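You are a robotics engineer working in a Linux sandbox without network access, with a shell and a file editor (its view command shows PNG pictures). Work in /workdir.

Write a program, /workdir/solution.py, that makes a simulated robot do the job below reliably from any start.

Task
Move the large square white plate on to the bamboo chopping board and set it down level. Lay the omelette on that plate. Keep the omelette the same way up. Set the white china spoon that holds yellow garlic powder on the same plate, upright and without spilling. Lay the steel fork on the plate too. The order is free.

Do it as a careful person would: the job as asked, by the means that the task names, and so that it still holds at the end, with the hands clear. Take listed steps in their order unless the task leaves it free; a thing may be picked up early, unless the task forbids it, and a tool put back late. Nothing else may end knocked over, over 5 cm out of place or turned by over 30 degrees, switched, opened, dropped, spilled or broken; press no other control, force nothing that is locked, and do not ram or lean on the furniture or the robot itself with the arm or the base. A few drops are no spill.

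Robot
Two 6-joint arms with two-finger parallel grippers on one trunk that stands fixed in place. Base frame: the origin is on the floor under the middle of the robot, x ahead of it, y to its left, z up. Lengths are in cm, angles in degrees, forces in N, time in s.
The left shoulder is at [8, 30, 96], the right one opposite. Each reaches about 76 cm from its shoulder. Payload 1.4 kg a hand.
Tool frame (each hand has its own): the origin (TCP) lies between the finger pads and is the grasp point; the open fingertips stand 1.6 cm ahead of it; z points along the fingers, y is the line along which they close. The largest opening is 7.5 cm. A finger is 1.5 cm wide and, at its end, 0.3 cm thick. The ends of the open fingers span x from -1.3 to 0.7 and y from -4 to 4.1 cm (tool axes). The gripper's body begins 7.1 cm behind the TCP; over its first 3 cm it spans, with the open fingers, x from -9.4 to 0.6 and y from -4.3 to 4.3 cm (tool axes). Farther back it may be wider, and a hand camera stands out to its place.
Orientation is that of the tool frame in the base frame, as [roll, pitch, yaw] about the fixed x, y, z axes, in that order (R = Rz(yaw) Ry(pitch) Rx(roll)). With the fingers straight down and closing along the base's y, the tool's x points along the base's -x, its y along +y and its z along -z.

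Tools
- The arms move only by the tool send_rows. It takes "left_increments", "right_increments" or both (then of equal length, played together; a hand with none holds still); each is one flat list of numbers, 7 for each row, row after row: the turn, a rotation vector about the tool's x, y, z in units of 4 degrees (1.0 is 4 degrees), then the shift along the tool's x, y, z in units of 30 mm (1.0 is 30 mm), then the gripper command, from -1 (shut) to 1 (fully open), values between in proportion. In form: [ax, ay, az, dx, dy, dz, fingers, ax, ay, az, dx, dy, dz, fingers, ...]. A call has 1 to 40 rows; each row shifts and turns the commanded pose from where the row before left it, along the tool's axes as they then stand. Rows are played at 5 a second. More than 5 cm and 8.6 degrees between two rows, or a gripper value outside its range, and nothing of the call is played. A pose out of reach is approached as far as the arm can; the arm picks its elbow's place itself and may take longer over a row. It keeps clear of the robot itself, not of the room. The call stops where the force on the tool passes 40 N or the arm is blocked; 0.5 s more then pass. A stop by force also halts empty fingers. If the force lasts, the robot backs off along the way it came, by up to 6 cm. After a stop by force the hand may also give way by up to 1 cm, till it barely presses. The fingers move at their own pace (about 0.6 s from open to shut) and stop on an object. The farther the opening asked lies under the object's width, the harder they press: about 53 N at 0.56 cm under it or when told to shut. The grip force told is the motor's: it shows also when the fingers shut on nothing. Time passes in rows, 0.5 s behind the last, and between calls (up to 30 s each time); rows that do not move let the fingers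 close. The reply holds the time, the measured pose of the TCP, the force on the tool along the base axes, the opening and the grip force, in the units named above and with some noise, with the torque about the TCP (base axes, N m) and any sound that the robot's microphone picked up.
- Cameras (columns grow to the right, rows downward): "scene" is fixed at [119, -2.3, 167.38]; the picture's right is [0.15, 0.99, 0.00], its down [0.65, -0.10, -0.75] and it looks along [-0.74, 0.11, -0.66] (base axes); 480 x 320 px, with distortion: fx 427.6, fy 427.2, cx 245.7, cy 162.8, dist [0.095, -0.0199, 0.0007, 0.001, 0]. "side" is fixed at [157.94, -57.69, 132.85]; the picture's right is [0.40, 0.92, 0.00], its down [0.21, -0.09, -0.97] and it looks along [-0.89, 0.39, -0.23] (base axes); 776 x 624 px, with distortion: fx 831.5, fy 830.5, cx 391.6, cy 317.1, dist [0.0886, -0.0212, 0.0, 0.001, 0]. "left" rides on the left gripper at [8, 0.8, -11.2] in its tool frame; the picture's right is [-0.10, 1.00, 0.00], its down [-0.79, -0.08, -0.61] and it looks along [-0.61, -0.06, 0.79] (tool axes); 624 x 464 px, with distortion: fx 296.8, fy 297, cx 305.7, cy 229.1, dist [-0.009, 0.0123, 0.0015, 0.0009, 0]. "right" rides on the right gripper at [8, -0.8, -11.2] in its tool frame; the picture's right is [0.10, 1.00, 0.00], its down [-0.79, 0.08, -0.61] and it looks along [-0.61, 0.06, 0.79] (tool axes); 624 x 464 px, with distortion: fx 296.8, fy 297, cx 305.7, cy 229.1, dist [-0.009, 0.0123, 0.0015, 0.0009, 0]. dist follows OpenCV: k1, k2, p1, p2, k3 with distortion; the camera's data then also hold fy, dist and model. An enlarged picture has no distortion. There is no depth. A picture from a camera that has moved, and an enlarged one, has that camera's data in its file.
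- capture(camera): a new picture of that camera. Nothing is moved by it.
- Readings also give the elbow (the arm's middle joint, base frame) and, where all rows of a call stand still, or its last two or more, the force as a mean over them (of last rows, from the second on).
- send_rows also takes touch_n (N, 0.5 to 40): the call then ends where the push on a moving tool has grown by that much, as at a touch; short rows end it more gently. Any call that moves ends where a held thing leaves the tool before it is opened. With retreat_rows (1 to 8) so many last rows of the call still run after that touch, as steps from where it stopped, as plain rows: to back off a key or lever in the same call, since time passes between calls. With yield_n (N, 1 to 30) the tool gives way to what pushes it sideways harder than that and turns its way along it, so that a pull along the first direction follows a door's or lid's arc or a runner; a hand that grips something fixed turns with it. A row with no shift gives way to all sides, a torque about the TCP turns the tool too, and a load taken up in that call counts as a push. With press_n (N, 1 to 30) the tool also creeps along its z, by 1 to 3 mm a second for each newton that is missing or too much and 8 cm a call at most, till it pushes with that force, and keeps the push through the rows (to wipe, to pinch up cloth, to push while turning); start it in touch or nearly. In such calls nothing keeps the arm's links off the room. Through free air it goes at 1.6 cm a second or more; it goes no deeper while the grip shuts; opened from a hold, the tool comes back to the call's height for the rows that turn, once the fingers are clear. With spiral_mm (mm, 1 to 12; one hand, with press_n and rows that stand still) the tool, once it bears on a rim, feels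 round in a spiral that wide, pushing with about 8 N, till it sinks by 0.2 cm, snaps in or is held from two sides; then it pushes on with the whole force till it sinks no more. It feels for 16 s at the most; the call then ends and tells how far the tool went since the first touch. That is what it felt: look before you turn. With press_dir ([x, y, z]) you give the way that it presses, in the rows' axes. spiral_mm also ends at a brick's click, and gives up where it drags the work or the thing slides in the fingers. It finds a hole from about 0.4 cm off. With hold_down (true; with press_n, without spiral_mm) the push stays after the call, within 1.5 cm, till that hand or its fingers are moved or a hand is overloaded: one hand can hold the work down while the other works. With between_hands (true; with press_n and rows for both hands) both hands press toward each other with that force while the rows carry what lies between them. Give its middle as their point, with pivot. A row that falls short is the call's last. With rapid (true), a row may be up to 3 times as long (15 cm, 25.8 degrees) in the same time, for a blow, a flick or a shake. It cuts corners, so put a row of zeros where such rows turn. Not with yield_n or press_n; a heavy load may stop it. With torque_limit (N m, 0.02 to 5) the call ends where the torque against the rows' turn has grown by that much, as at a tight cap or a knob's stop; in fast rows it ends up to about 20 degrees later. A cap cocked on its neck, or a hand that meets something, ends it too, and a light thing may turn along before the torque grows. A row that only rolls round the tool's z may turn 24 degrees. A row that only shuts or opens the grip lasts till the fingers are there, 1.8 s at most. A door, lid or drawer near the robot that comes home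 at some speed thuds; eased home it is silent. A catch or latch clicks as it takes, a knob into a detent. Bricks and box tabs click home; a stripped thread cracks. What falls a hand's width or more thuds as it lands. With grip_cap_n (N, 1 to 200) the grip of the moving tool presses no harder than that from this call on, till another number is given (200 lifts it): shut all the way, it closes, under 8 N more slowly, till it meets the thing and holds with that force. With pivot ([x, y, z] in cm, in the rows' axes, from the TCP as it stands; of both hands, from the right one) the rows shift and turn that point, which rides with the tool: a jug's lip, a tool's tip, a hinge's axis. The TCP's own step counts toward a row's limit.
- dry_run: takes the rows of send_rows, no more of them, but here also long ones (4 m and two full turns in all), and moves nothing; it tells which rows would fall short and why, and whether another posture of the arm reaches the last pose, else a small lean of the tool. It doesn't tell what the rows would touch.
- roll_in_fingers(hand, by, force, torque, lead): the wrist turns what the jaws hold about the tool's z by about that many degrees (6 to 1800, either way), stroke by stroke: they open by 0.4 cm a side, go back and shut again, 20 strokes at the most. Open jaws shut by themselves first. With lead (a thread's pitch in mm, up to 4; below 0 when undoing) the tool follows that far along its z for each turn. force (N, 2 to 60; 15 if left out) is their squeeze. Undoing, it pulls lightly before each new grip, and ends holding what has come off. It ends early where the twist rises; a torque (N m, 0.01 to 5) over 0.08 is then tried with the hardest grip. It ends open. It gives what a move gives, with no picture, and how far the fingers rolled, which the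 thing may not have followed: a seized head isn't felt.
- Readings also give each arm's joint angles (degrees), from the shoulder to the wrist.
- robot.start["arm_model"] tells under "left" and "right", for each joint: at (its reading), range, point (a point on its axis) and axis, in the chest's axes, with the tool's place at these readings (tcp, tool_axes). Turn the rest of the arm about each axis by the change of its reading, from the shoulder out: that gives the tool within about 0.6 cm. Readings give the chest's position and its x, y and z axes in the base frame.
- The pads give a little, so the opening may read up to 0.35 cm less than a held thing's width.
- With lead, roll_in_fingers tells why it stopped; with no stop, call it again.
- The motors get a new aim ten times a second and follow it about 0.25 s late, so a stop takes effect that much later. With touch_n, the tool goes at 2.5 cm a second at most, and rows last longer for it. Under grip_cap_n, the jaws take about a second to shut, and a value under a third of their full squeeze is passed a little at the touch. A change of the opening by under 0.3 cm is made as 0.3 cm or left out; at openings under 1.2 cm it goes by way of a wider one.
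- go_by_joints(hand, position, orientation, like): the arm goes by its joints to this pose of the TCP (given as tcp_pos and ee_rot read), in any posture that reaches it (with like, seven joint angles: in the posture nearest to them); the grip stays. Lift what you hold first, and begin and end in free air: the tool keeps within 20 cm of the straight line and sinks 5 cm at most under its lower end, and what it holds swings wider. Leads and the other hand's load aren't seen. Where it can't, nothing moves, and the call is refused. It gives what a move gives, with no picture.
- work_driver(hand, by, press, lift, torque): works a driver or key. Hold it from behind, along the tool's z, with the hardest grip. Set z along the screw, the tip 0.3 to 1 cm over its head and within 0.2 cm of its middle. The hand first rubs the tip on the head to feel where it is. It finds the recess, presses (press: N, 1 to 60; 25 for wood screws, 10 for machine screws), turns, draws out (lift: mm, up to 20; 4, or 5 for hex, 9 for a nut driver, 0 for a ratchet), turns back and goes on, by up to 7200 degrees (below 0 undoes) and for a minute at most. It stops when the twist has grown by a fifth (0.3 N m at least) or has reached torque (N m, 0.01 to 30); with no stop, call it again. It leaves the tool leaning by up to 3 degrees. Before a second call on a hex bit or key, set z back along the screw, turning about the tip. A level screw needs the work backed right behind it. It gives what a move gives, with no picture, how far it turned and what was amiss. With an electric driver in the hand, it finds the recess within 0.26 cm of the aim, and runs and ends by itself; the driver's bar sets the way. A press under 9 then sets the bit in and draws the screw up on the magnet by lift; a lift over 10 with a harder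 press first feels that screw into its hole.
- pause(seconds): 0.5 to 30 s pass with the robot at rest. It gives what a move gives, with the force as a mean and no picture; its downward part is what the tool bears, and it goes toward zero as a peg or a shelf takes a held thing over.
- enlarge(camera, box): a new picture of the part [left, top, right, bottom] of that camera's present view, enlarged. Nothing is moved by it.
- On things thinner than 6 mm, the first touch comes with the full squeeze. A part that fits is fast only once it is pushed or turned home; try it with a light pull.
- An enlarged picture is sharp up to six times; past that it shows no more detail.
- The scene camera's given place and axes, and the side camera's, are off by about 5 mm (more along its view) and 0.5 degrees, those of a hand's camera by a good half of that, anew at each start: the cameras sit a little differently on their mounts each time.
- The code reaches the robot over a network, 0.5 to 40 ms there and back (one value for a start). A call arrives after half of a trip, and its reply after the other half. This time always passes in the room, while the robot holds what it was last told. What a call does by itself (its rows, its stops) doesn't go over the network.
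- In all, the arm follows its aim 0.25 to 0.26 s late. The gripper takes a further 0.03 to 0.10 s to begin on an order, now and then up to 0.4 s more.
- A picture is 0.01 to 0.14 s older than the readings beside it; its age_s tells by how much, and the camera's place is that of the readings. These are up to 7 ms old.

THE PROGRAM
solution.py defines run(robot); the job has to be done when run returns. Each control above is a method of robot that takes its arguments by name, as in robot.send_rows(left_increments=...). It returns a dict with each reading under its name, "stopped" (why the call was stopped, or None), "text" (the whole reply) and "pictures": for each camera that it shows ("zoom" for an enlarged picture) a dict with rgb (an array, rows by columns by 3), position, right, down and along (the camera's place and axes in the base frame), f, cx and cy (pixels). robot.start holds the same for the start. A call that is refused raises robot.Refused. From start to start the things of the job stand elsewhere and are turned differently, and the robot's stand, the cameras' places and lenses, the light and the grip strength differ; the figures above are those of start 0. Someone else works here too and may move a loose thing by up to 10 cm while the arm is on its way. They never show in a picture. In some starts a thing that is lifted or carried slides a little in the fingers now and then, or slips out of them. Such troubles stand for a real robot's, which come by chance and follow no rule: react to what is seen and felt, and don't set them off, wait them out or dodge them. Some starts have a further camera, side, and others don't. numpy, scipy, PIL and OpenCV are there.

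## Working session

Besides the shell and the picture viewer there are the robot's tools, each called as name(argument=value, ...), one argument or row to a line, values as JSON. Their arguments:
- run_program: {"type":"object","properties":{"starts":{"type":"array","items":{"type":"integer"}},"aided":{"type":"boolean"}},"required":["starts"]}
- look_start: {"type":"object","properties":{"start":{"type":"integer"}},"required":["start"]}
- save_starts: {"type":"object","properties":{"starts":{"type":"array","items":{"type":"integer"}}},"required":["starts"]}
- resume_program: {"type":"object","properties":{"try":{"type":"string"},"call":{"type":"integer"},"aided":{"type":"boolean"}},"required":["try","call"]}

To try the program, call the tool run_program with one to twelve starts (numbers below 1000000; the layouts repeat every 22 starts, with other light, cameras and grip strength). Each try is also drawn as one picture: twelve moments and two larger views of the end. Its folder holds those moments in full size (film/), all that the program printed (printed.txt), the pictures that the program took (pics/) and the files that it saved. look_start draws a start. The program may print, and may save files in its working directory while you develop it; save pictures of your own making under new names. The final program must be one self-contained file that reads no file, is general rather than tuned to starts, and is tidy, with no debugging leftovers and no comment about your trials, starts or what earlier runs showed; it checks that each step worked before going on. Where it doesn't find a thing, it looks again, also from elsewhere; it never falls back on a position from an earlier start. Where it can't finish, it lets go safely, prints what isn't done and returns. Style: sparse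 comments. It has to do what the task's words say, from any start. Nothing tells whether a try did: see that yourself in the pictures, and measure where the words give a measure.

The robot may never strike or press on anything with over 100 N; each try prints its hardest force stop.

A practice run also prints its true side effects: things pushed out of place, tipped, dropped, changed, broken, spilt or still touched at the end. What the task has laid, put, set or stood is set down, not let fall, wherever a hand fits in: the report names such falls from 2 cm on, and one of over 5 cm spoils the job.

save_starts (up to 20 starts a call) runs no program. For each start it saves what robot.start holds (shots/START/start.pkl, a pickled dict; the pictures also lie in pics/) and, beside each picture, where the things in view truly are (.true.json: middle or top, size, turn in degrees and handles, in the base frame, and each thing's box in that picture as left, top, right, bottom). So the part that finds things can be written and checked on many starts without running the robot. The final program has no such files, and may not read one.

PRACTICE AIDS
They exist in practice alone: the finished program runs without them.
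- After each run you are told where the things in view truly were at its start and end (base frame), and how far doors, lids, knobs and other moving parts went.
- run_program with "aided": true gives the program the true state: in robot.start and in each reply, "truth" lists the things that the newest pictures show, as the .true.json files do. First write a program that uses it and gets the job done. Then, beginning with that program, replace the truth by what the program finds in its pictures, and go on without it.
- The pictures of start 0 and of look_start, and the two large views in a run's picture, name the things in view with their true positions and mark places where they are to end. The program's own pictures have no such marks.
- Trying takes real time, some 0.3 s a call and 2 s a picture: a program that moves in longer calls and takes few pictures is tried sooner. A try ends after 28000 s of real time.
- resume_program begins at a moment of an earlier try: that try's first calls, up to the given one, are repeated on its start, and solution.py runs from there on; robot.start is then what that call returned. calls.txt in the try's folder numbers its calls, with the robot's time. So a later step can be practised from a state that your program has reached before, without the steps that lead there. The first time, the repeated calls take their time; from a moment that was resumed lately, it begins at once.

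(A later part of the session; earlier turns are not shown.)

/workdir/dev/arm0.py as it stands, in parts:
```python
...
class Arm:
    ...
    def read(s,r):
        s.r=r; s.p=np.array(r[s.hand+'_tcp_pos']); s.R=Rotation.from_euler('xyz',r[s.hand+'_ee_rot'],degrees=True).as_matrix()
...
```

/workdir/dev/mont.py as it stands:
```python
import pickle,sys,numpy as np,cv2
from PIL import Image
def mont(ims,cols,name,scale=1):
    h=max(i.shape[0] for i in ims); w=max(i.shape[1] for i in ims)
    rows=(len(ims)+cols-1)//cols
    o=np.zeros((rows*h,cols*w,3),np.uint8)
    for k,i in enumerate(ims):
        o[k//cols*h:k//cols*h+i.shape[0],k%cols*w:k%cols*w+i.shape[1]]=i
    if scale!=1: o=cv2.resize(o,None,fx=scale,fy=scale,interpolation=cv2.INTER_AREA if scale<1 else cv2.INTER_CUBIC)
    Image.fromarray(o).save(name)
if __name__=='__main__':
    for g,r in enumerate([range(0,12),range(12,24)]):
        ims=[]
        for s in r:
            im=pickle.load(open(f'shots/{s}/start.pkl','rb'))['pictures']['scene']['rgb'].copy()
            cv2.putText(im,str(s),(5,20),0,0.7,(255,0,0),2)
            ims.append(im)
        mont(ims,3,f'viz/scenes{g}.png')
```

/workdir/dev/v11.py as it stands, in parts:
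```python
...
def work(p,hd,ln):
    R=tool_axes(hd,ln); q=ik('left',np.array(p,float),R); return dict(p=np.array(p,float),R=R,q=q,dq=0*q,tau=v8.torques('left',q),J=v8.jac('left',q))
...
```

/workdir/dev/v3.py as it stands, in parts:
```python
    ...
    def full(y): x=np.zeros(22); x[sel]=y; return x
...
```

```bash
cd /workdir; mkdir -p src; cat > src/a_geom.py <<'E'
"""Moves the plate on to the chopping board and lays omelette, garlic spoon and fork on it.

Lengths are in cm and angles in degrees. The board is the measure of everything: the scene
camera finds it, and each arm is calibrated on it with its own camera.
"""
import itertools
from collections import namedtuple

import cv2
import numpy as np
from scipy import ndimage
from scipy.optimize import least_squares
from scipy.spatial.transform import Rotation


class Trouble(Exception):
    """A step did not work."""


# ---------------------------------------------------------------- geometry

UP = np.array([0.0, 0.0, 1.0])


class Pose(namedtuple("Pose", "p R")):
    """A place and its axes, or a stack of them."""

    def carry(self, points):
        return points @ np.swapaxes(self.R, -1, -2) + (self.p if self.p.ndim == 1 else self.p[:, None])

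    def local(self, points):
        return (points - self.p) @ self.R

    def __matmul__(self, other):
        return Pose(self.p + (self.R @ other.p[..., None])[..., 0], self.R @ other.R)

    def inverse(self):
        back = np.swapaxes(self.R, -1, -2)
        return Pose(-(back @ self.p[..., None])[..., 0], back)

    def shifted(self, by):
        return Pose(self.p + by, self.R)

    def pick(self, index):
        return Pose(self.p[index], self.R[index])

    @property
    def yaw(self):
        return np.degrees(np.arctan2(self.R[..., 1, 0], self.R[..., 0, 0]))

    @property
    def tilt(self):
        return np.degrees(np.arccos(np.clip(self.R[..., 2, 2], -1, 1)))


def rot(axis, degrees):
    a = np.radians(np.asarray(degrees, float))
    i = "xyz".index(axis)
    j, k = (i + 1) % 3, (i + 2) % 3
    m = np.zeros(a.shape + (3, 3))
    m[..., i, i] = 1
    m[..., j, j] = m[..., k, k] = np.cos(a)
    m[..., k, j], m[..., j, k] = np.sin(a), -np.sin(a)
    return m


def turn(vector):
    return Rotation.from_rotvec(vector, degrees=True).as_matrix()


def turn_of(matrix):
    return Rotation.from_matrix(matrix).as_rotvec(degrees=True)


def flat_pose(x, y, z, yaw):
    return Pose(np.stack(np.broadcast_arrays(x, y, z), -1).astype(float), rot("z", yaw))


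def wrap(angle, period=360):
    return (angle + period / 2) % period - period / 2


def combinations(*values):
    return np.array(list(itertools.product(*values)), float).T


def tool_axes(heading, lean, bank=0.0):
    """Fingers down, leant towards the heading, and banked about it."""
    return rot("z", heading) @ rot("x", bank) @ rot("y", 180 - np.asarray(lean, float))


# ---------------------------------------------------------------- the arms' build

MOUNT = {"left": np.array([6.0, 30.0, 96.0]), "right": np.array([6.0, -30.0, 96.0])}
LINKS = np.array([26.4, 25.22, 7.4])
SHOULDER, ELBOW_SET = 2.0, 13.76
WRIST_TO_TCP = np.array([4.4, 0.0, 16.62])
JOINT_RANGE = np.array([[-140, 140], [-88, 118], [20, 175], [-88, 88], [-88, 88], [-118, 118]])
FULL_OPENING = 7.5
TIP = np.array([0.0, 0.0, 1.6])


def skeleton(hand, q):
    """Shoulder, elbow and the two wrist joints."""
    a = np.radians(np.cumsum([q[1], q[2] - ELBOW_SET, q[3] + ELBOW_SET]))
    steps = np.vstack([[SHOULDER, 0, 0], LINKS[:, None] * np.c_[np.sin(a), 0 * a, np.cos(a)]])
    return MOUNT[hand] + np.cumsum(steps, 0) @ rot("z", q[0]).T


def forward(hand, q):
    R = rot("z", q[0]) @ rot("y", q[1] + q[2] + q[3]) @ rot("x", q[4]) @ rot("z", q[5])
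    return Pose(skeleton(hand, q)[-1] + R @ WRIST_TO_TCP, R)


def joints(hand, pose):
    w = pose.p - pose.R @ WRIST_TO_TCP - MOUNT[hand]
    swing = np.degrees(np.arctan2(w[..., 1], w[..., 0]))
    m = rot("z", -swing) @ pose.R
    pitch = np.arctan2(m[..., 0, 2], m[..., 2, 2]) % (2 * np.pi)
    upper, fore, wrist = LINKS
    r = np.hypot(w[..., 0], w[..., 1]) - SHOULDER - wrist * np.sin(pitch)
    z = w[..., 2] - wrist * np.cos(pitch)
    bend = np.arccos(np.clip((r * r + z * z - upper ** 2 - fore ** 2) / (2 * upper * fore), -1, 1))
    shoulder = np.degrees(np.arctan2(r, z) - np.arctan2(fore * np.sin(bend), upper + fore * np.cos(bend)))
    elbow = np.degrees(bend) + ELBOW_SET
    side = -np.degrees(np.arcsin(np.clip(m[..., 1, 2], -1, 1)))
    roll = np.degrees(np.arctan2(m[..., 1, 0], m[..., 1, 1]))
    return np.stack([swing, shoulder, elbow, np.degrees(pitch) - shoulder - elbow, side, roll], -1)


def slack(q):
    return np.minimum(q - JOINT_RANGE[:, 0], JOINT_RANGE[:, 1] - q).min(-1)


def finger_points(opening):
    """Points on the two fingers, in the tool frame."""
    sections = [(1.6, -0.6, 0.28), (0.8, -1.3, 0.4), (0, -2.0, 0.52), (-0.8, -2.7, 0.65), (-1.6, -3.4, 0.8),
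                (-3, -4.7, 1.35), (-4.5, -6.2, 2.0), (-6, -9.4, 2.5), (-7.5, -9.4, 2.5)]
    one = np.array([(x, opening / 2 + y, z) for z, back, thick in sections
                    for x in np.linspace(back, 0.65, 4) for y in (0, thick)])
    return [one, one * [1, -1, 1]]


def box_points(x, y, z):
    return combinations(x, y, z).T


PALM = box_points(np.linspace(-9.4, 0.6, 5), np.linspace(-4.3, 4.3, 5), (-7.1, -10.1))
MOTOR = box_points((-7.3, -4.4, -1.5), (-2.9, 0, 2.9), (-10, -15, -20))
CAMERA = box_points((-1.3, 1.3), (-2, 0, 2), (-1.3, 1.3)) @ rot("y", 37.6) + [8.7, 0, -12.2]


def hand_parts(opening):
    return finger_points(opening) + [PALM, MOTOR, CAMERA]
E
cat > src/b_shapes.py <<'E'


# ---------------------------------------------------------------- the things' shapes
# Each has its origin on what it stands on, and x along its length.

COUNTER = 90.0
BOARD_HALF, BOARD_CORNER, BOARD_HEIGHT, BOARD_BEVEL = np.array([14.9, 10.6]), 1.3, 1.75, 0.25
PLATE_HALF, PLATE_CORNER, PLATE_HEIGHT = 12.35, 9.8, 2.5
WELL_RADIUS, WELL_HEIGHT = 6.2, 0.5
FORK_X = [-9.75, -9.0, -7.5, 0.0, 1.6, 2.8, 4.2, 5.6, 6.5, 8.0, 9.75]
FORK_Z = [0.3, 0.15, 0.2, 0.95, 1.1, 0.95, 0.4, 0.1, 0.25, 0.95, 2.15]
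FORK_HALF = [0.45, 0.65, 0.63, 0.38, 0.35, 0.5, 1.1, 1.25, 1.25, 1.15, 1.0]
SPOON_BOWL, SPOON_POWDER, SPOON_RIM = np.array([2.65, 2.05]), np.array([2.15, 1.62]), 1.35
HANDLE_X, HANDLE_Z, HANDLE_HALF = [-6.3, -5.9, -4.3, -3.2, -2.3], [2.85, 2.65, 2.15, 1.7, 1.4], [0.3, 0.65, 0.65, 0.8, 1.1]
OMELETTE_HALF = np.array([5.8, 2.9])


def board_distance(x, y):
    d = np.stack([np.abs(x), np.abs(y)], -1) - BOARD_HALF + BOARD_CORNER
    return np.linalg.norm(np.maximum(d, 0), axis=-1) + np.minimum(d.max(-1), 0) - BOARD_CORNER


def plate_distance(x, y):
    bulge = PLATE_HALF - PLATE_CORNER
    radius = (PLATE_CORNER ** 2 + bulge ** 2) / (2 * bulge)
    far, near = np.maximum(np.abs(x), np.abs(y)), np.minimum(np.abs(x), np.abs(y))
    return np.hypot(far + radius - PLATE_HALF, near) - radius


def plate_top(x, y):
    inner = np.maximum(np.hypot(x, y) - WELL_RADIUS, 0)
    share = inner / (inner + np.maximum(-plate_distance(x, y), 1e-6))
    return WELL_HEIGHT + (PLATE_HEIGHT - WELL_HEIGHT) * share


def oval_distance(x, y, half):
    k = np.hypot(x / half[0], y / half[1]) + 1e-6
    return (k - 1) * k / (np.hypot(x / half[0] ** 2, y / half[1] ** 2) + 1e-6 / half[1])


def strip_distance(x, y, stations, half):
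    return np.maximum(np.abs(y) - np.interp(x, stations, half), np.maximum(stations[0] - x, x - stations[-1]))


def omelette_distance(x, y):
    a, b = OMELETTE_HALF
    radius = (a * a + b * b) / (2 * b)
    return (np.hypot(x, np.abs(y) + radius - b) - radius + oval_distance(x, y, OMELETTE_HALF)) / 2


def spoon_distance(x, y):
    return np.minimum(oval_distance(x, y, SPOON_BOWL), strip_distance(x, y, HANDLE_X, HANDLE_HALF))


def fork_distance(x, y):
    return strip_distance(x, y, FORK_X, FORK_HALF)


def outline(distance, step):
    """Evenly spaced points round a shape, anticlockwise, and their outward normals."""
    axis = np.arange(-16, 16, 0.05)
    inside = (distance(*np.meshgrid(axis, axis)) < 0).astype(np.uint8)
    line = axis[cv2.findContours(inside, cv2.RETR_EXTERNAL, cv2.CHAIN_APPROX_NONE)[0][0][::-1, 0]]
    way = np.r_[0, np.cumsum(np.linalg.norm(np.diff(line, axis=0), axis=1))]
    points = line[np.searchsorted(way, np.arange(0, way[-1], step))]
    normals = np.stack([distance(*(points + d).T) - distance(*(points - d).T) for d in np.eye(2) * 0.05], 1)
    normals /= np.linalg.norm(normals, axis=1, keepdims=True)
    return points - normals * distance(*points.T)[:, None], normals


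def patch(distance, height, feature, weight, low, high, step):
    """Marks where the distance from the shape lies between low and high."""
    axis = np.arange(-round(18 / step), round(18 / step) + 1) * step
    x, y = combinations(axis, axis)
    keep = (distance(x, y) > low) & (distance(x, y) < high)
    return [(a, b, float(height(a, b)), feature, weight / keep.sum()) for a, b in zip(x[keep], y[keep])]


def contour(distance, height, weight, step, keep=lambda x, y: True):
    """Marks along the outline; their feature is the direction across the edge."""
    marks = [(x, y, float(height(x, y)), np.degrees(np.arctan2(n[1], n[0])))
             for (x, y), n in zip(*outline(distance, step)) if keep(x, y)]
    return [mark + (weight / len(marks),) for mark in marks]


def level(z):
    return lambda x, y: z


def spoon_top(x, y):
    return np.interp(x, HANDLE_X, HANDLE_Z)


def fork_top(x, y):
    return np.interp(x, FORK_X, FORK_Z)


def powder_distance(x, y):
    return oval_distance(x, y, SPOON_POWDER)


# A mark is (x, y, z, what is to be seen there, weight); the weights' sizes add up to one.
Shape = namedtuple("Shape", "name distance top marks period step size")

BOARD = Shape("board", board_distance, level(BOARD_HEIGHT),
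              patch(board_distance, level(1.0), "yellow", 0.15, -20, -3, 3.0)
              + patch(board_distance, level(1.0), "yellow", 0.35, -1.7, 0, 1.5)
              + patch(board_distance, level(1.0), "yellow", -0.5, 0.5, 2.2, 1.5), 180, 0.6, 18.3)
PLATE = Shape("plate", plate_distance, plate_top, contour(plate_distance, level(PLATE_HEIGHT - 0.1), 1.0, 0.6),
              90, 0.25, 13.9)
OMELETTE = Shape("omelette", omelette_distance, level(2.3),
                 patch(omelette_distance, level(1.2), "yellow", 0.35, -1.0, 0, 0.5)
                 + patch(omelette_distance, level(1.2), "toasted", 0.3, -9, -0.7, 0.8)
                 + patch(omelette_distance, level(1.2), "yellow", -0.35, 0.1, 1.1, 0.5), 180, 0.3, 5.8)
SPOON = Shape("spoon", spoon_distance, spoon_top,
              patch(powder_distance, level(1.1), "yellow", 0.25, -9, 0, 0.4)
              + patch(powder_distance, level(1.1), "toasted", -0.1, -9, -0.5, 0.6)
              + patch(powder_distance, level(1.1), "yellow", -0.25, 0.1, 0.7, 0.4)
              + contour(spoon_distance, spoon_top, 0.15, 0.4, lambda x, y: x > -2.3)
              + contour(spoon_distance, spoon_top, 0.25, 0.3, lambda x, y: x <= -2.3), 360, 0.2, 6.4)
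FORK = Shape("fork", fork_distance, fork_top,
             patch(fork_distance, fork_top, "steel", 0.4, -9, 0, 0.45)
             + patch(fork_distance, fork_top, "steel", -0.3, 0.45, 1.1, 0.6)
             + contour(fork_distance, fork_top, 0.3, 0.5), 360, 0.25, 9.8)
E
cat > src/c_vision.py <<'E'


# ---------------------------------------------------------------- seeing

def yellowness(rgb):
    warm = np.minimum(rgb[..., 0], rgb[..., 1])
    return (warm - rgb[..., 2]) / (warm + rgb[..., 2] + 20)


def sample(image, pixels):
    pixels = np.clip(pixels, -9, 9999).astype(np.float32)
    return cv2.remap(image, pixels, None, cv2.INTER_LINEAR, borderMode=cv2.BORDER_REPLICATE)


class View:
    """A picture without distortion, its camera's pose, and where nothing hides the counter."""

    def __init__(self, picture):
        self.f, self.centre = picture["f"], np.array([picture["cx"], picture["cy"]])
        axes = np.array([picture["right"], picture["down"], picture["along"]]).T
        self.given = self.pose = Pose(np.array(picture["position"], float), turn(turn_of(axes)))
        self.rgb = picture["rgb"].astype(np.float32)
        self.free = np.zeros(self.rgb.shape[:2], np.float32)
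        self.free[2:-2, 2:-2] = 1
        if picture.get("dist") is not None:
            lens = [np.array([[self.f, 0, self.centre[0]], [0, fy, self.centre[1]], [0, 0, 1]])
                    for fy in (picture.get("fy", self.f), self.f)]
            pixels = cv2.initUndistortRectifyMap(lens[0], np.array(picture["dist"], float), None, lens[1],
                                                 self.free.shape[::-1], cv2.CV_32FC2)[0]
            self.rgb, self.free = sample(self.rgb, pixels), sample(self.free, pixels)
            self.free[[0, -1]] = self.free[:, [0, -1]] = 0
        self.rgb = cv2.GaussianBlur(self.rgb, (0, 0), 0.6)
        self.grey = self.rgb.mean(2)
        self.yellow = yellowness(self.rgb)
        bright = self.grey >= np.median(self.grey)
        self.cast = np.percentile(self.yellow[bright], 20)

    def project(self, points, pose=None):
        seen = (pose or self.pose).local(points)
        return self.f * seen[..., :2] / np.maximum(seen[..., 2:], 0.3) + self.centre

    def shadow(self, points, margin):
        """The pixels that a convex body covers."""
        mask = np.zeros(self.free.shape, np.uint8)
        points = points[self.pose.local(points)[:, 2] > 0.5]
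        if len(points) > 2:
            hull = cv2.convexHull(self.project(points).round().astype(np.int32))
            cv2.fillConvexPoly(mask, hull, 1)
            cv2.polylines(mask, [hull], True, 1, 2 * margin + 1)
        return mask > 0

    def hide(self, bodies, margin=4):
        for points in bodies:
            self.free[self.shadow(points, margin)] = 0

    def features(self, points, step):
        """What the picture shows on a grid of points, from -1 to 1, and how much that counts."""
        pixels = self.project(points)
        stretch = [np.linalg.norm(np.gradient(pixels, axis=a), axis=2) for a in (0, 1)]
        trust = sample(self.free, pixels) * np.minimum(np.sqrt(stretch[0] * stretch[1]), 2.0) ** 0.5
        rgb = cv2.GaussianBlur(sample(self.rgb, pixels), (0, 0), 0.7)
        trust = cv2.erode(trust.astype(np.float32), np.ones((3, 3)))
        yellow = np.clip((yellowness(rgb) - self.cast - 0.07) / 0.04, -1, 1)
        red = (rgb[..., 0] - rgb[..., 1]) / (rgb[..., 0] + rgb[..., 1] + 20)
        blur = lambda a, cm: cv2.GaussianBlur(a, (0, 0), cm / step)
        mottle = blur(np.abs(red - blur(red, 0.5)), 0.4)
        grey = rgb.mean(2)
        ground = cv2.medianBlur(grey.astype(np.uint8), 2 * round(2.2 / step) + 1)
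        streak = np.abs(grey - ground) / (ground + 20.0)
        slope_x, slope_y = np.gradient(np.log(grey + 20))
        slope = slope_x + 1j * slope_y
        return {"yellow": yellow,
                "toasted": np.clip(mottle / 0.008 - 1.5, -1, 1),
                "steel": np.clip(streak / 0.07, 0, 2) * (yellow < 0) - 1,
                "edge": slope ** 2 / (np.abs(slope) ** 2 + 0.006 ** 2)}, trust


def search(shape, views, ground, low, high, step, yaws):
    """The pose between two corners that best explains the views, and its score (at most 1)."""
    pad = int((shape.size + 2.5) / step)
    xs, ys = (np.arange(a - pad * step, b + (pad + 0.5) * step, step) for a, b in zip(low, high))
    x, y = np.meshgrid(xs, ys, indexing="ij")
    floor = ground(x, y)
    marks = [(np.array(m[:2]), round(m[2] / (2 * step)), m[3], m[4]) for m in shape.marks]
    layers = {}
    for height in {m[1] for m in marks}:
        z = np.mean([m[2] for m, k in zip(shape.marks, marks) if k[1] == height])
        seen = [view.features(np.stack([x, y, floor + z], -1), step) for view in views]
        total = np.maximum(sum(trust for _, trust in seen), 0.3)
        layers[height] = {key: sum(f[key] * trust for f, trust in seen) / total for key in seen[0][0]}
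        edge = layers[height]["edge"]
        layers[height]["edge"] = edge.real.astype(np.float32), edge.imag.astype(np.float32)
    rows, columns = len(xs) - 2 * pad, len(ys) - 2 * pad
    best, pose = -np.inf, None
    for yaw in yaws:
        score = np.zeros((rows, columns), np.float32)
        spin = rot("z", yaw)[:2, :2] / step
        for place, height, feature, weight in marks:
            i, j = pad + np.rint(spin @ place).astype(int)
            window = slice(i, i + rows), slice(j, j + columns)
            if isinstance(feature, str):
                score += np.float32(weight) * layers[height][feature][window]
            else:
                double = np.radians(2 * (feature + yaw))
                for part, share in zip(layers[height]["edge"], (np.cos(double), np.sin(double))):
                    score += np.float32(weight * share) * part[window]
        i, j = np.unravel_index(score.argmax(), score.shape)
        if score[i, j] > best:
            best, pose = float(score[i, j]), flat_pose(xs[i + pad], ys[j + pad], floor[i + pad, j + pad], yaw)
    return pose, best


def find(shape, views, ground, low, high):
    stride = np.degrees(1.3 * shape.step / shape.size)
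    stride = max(stride, 3.0)
    rough, score = search(shape, views, ground, low, high, shape.step, np.arange(0, shape.period, stride))
    fine, _ = search(shape, views, level(rough.p[2]) if False else lambda x, y: np.full(x.shape, rough.p[2]),
                     rough.p[:2] - 2.5 * shape.step, rough.p[:2] + 2.5 * shape.step,
                     shape.step / 2.5, rough.yaw + np.linspace(-1.5, 1.5, 13) * stride)
    return fine, score
E
cat > dev/lib.py <<'E'
import glob,pickle,json,sys,time
sys.path.insert(0,'/workdir/dev')
for _f in sorted(glob.glob('/workdir/src/[a-z]_*.py')): exec(compile(open(_f).read(),_f,'exec'))
from mont import mont
np.set_printoptions(precision=2,suppress=True,linewidth=200)
def truth_poses(things):
    t={x['name']:x for x in things}; o={}
    if 'bamboo chopping board' in t: b=t['bamboo chopping board']; o['board']=flat_pose(*b['centre'][:2],b['foot_top_z'][0],b['yaw'])
    if 'square dinner plate' in t: b=t['square dinner plate']; o['plate']=flat_pose(*b['centre'][:2],b['foot_top_z'][0],b['yaw'])
    if 'fork' in t: b=t['fork']; o['fork']=flat_pose(*b['centre'][:2],b['foot_top_z'][0],b['yaw'])
    if 'china garlic spoon' in t: b=t['china garlic spoon']; o['spoon']=flat_pose(*b['centre'][:2],b['foot_top_z'][0],b['yaw'])@flat_pose(1.8,0,0,0)
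    if 'omelette' in t:
        b=t['omelette']; c=np.array(b['corners']); d=c[0]-c[2]; o['omelette']=flat_pose(*b['centre'][:2],b['top_z']-2.3,np.degrees(np.arctan2(d[1],d[0])))
    return o
E
cat > dev/p1.py <<'E'
from lib import *
for s in range(0,40):
    st=pickle.load(open(f'shots/{s}/start.pkl','rb')); T=truth_poses(json.load(open(f'shots/{s}/pics/000_scene.true.json'))['things'])
    v=View(st['pictures']['scene']); o=[]; t=time.time()
    for sh,z in ((BOARD,90),(PLATE,91.8),(OMELETTE,90),(SPOON,90),(FORK,90)):
        p,sc=find(sh,[v],lambda x,y:np.full(x.shape,z),(30,-45),(72,62))
        if sh is BOARD: e0=p.p-T['board'].p
        e=p.p-T[sh.name].p-e0; a=wrap(p.yaw-T[sh.name].yaw,sh.period); bad='!!' if np.hypot(*e[:2])>1.2 or abs(a)>10 else '  '
        o.append(f'{bad}{sh.name[:3]} {sc:.2f} {np.hypot(*e[:2]):4.1f} {a:4.0f}')
    print(s,*o,'%.1fs'%(time.time()-t),flush=True)
E
cd /workdir; PYTHONPATH=dev timeout 550 python3 dev/p1.py
```

```text
Traceback (most recent call last):
  File "/workdir/dev/p1.py", line 1, in <module>
    from lib import *
  File "/workdir/dev/lib.py", line 3, in <module>
    for _f in sorted(glob.glob('/workdir/src/[a-z]_*.py')): exec(compile(open(_f).read(),_f,'exec'))
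                                                            ~~~~^^^^^^^^^^^^^^^^^^^^^^^^^^^^^^^^^^^^
  File "/workdir/src/a_geom.py", line 9, in <module>
    import cv2
ModuleNotFoundError: No module named 'cv2'
```

```bash
cd /workdir; timeout 550 python3 dev/p1.py
```

```text
0   boa 0.92  0.0    1   pla 0.81  0.2   -1   ome 0.52  0.5   -1   spo 0.77  0.4   -1 !!for 0.57  1.1 -171 14.3s
1   boa 0.89  0.0    1   pla 0.86  0.2    1   ome 0.61  0.4    3   spo 0.76  0.5   -1 !!for 0.54 43.4   83 13.0s
2   boa 0.90  0.0    0   pla 0.76  0.3   -2   ome 0.55  0.5   -1   spo 0.79  0.4   -2 !!for 0.54 55.5   41 11.0s
3   boa 0.87  0.0    0   pla 0.88  0.4   -2   ome 0.54  0.4   -1   spo 0.77  0.5    3   for 0.59  0.4    2 12.2s
4   boa 0.86  0.0    1   pla 0.86  0.1    2   ome 0.29  1.2   -1 !!spo 0.71  0.6   12   for 0.82  0.5   -0 10.9s
5   boa 0.88  0.0   -1   pla 0.83  0.0    0   ome 0.52  0.5   -1   spo 0.75  0.5   -6 !!for 0.54 58.2 -175 11.9s
6   boa 0.98  0.0    0   pla 0.71  0.3   -2   ome 0.59  0.4    4   spo 0.83  0.1    2   for 0.75  0.2    0 13.5s
7   boa 0.86  0.0    0   pla 0.80  0.4    1   ome 0.51  0.9   -2   spo 0.74  0.7    4 !!for 0.64  1.9    1 10.3s
8   boa 0.93  0.0    1   pla 0.53  0.4   -1   ome 0.65  0.3    2   spo 0.86  0.3    2   for 0.55  0.6    0 8.6s
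9   boa 0.92  0.0    1   pla 0.76  0.2    0   ome 0.60  0.1    2   spo 0.80  0.4    3   for 0.79  0.2    1 8.6s
10   boa 0.86  0.0    0   pla 0.85  0.7   -1 !!ome 0.27  1.2   -7   spo 0.62  0.5  -10   for 0.59  0.9   -0 11.9s
11   boa 0.95  0.0    0   pla 0.71  0.2    3   ome 0.64  0.1    3   spo 0.81  0.1   -0 !!for 0.62  1.4    0 10.2s
12   boa 0.94  0.0   -2   pla 0.63  0.2    1   ome 0.44  0.5    6   spo 0.68  0.5    4   for 0.57  0.1   -0 7.7s
13   boa 0.92  0.0    0   pla 0.70  0.6    1   ome 0.57  0.8   -1   spo 0.83  0.4    1 !!for 0.57 56.7   11 8.7s
14   boa 0.91  0.0   -1   pla 0.88  0.4    2 !!ome 0.31  1.6   -7   spo 0.67  1.2    2 !!for 0.58 53.8   24 8.0s
15   boa 0.80  0.0    3   pla 0.92  1.2   -1 !!ome 0.24  0.8   17 !!spo 0.63  0.2  -10   for 0.63  1.0   -1 7.2s
16   boa 0.73  0.0    0   pla 0.80  1.0    1   ome 0.47  0.3    6   spo 0.82  0.4   -1 !!for 0.62  2.3   -1 7.5s
17   boa 0.93  0.0    0   pla 0.84  0.1    0   ome 0.54  1.1   -2   spo 0.81  0.8    2 !!for 0.55 60.4    9 7.3s
18   boa 0.73  0.0   -1   pla 0.78  0.6    1   ome 0.36  0.4   -2   spo 0.68  0.2    2 !!for 0.54 62.7   -2 7.3s
19   boa 0.94  0.0    0   pla 0.78  0.5    2   ome 0.55  0.9   -1 !!spo 0.70  0.5 -160   for 0.62  0.7    0 8.3s
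20   boa 0.81  0.0   -1   pla 0.85  0.7   -2   ome 0.20  1.0   -7 !!spo 0.62  0.6 -178 !!for 0.51 67.8  172 10.6s
21   boa 0.95  0.0    0   pla 0.63  0.3   -1   ome 0.38  0.5    6 !!spo 0.63  0.4  178   for 0.64  0.5   -2 13.1s
22   boa 0.82  0.0    1   pla 0.91  0.1    1 !!ome 0.34  1.3    6   spo 0.72  1.1    5 !!for 0.69  1.7 -172 11.1s
23   boa 0.90  0.0    0   pla 0.85  0.4   -1   ome 0.52  0.8   -1   spo 0.78  0.6   -3   for 0.58  0.6    1 9.9s
24   boa 0.96  0.0    0   pla 0.69  0.1    0   ome 0.65  0.1    3   spo 0.84  0.1   -1   for 0.61  0.3    0 10.1s
25   boa 0.92  0.0   -1   pla 0.84  0.4    0   ome 0.57  0.2    2   spo 0.77  0.1    3   for 0.65  0.2    1 9.7s
26   boa 0.68  0.0    0   pla 0.75  1.1    0   ome 0.51  0.8   -1   spo 0.78  0.8   -6   for 0.56  0.7   -0 9.9s
27   boa 0.94  0.0   -1   pla 0.84  0.1    0   ome 0.54  0.3   -1   spo 0.75  0.2   -3 !!for 0.52 59.9 -180 7.8s
28   boa 0.93  0.0   -1   pla 0.85  0.6   -1   ome 0.42  0.8   -2   spo 0.75  0.8    2   for 0.57  1.1   -1 8.2s
29   boa 0.88  0.0    0   pla 0.84  0.7   -1   ome 0.42  0.3   -1   spo 0.73  0.2    4   for 0.64  0.2    0 8.6s
30   boa 0.88  0.0   -2   pla 0.85  0.4   -1 !!ome 0.32  1.4  -12   spo 0.66  0.9   -5 !!for 0.52 58.8  180 13.9s
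31   boa 0.93  0.0    0   pla 0.87  0.8    0   ome 0.37  0.3    0   spo 0.69  0.3    4   for 0.71  0.2    1 14.5s
32   boa 0.94  0.0    0   pla 0.76  0.4   -2   ome 0.55  0.5   -1   spo 0.78  0.6   -3   for 0.56  0.3    0 14.4s
33   boa 0.85  0.0    0   pla 0.88  0.7    2   ome 0.33  0.8   -6 !!spo 0.66  0.4  160 !!for 0.54 62.4   35 13.3s
34   boa 0.91  0.0    0   pla 0.55  0.4   -2   ome 0.58  0.6    0   spo 0.78  0.4    1   for 0.60  0.5   -0 12.1s
35   boa 0.93  0.0    0   pla 0.63  0.2    2   ome 0.55  0.2    4   spo 0.84  0.4   -1   for 0.64  0.3   -0 14.3s
36   boa 0.95  0.0    0   pla 0.63  0.7    2   ome 0.62  1.0   -1   spo 0.77  0.6   -0   for 0.65  1.0    2 10.5s
37   boa 0.90  0.0    2   pla 0.85  0.3    1   ome 0.34  1.0    3   spo 0.70  0.7    3   for 0.65  1.2    0 10.4s
38   boa 0.97  0.0    0   pla 0.63  0.2    3   ome 0.54  0.7    3   spo 0.83  0.7    1   for 0.69  0.8   -1 8.2s
39   boa 0.86  0.0    0   pla 0.85  0.3    0   ome 0.50  0.7   -2   spo 0.69  0.3    5 !!for 0.54 62.1    0 10.5s
```

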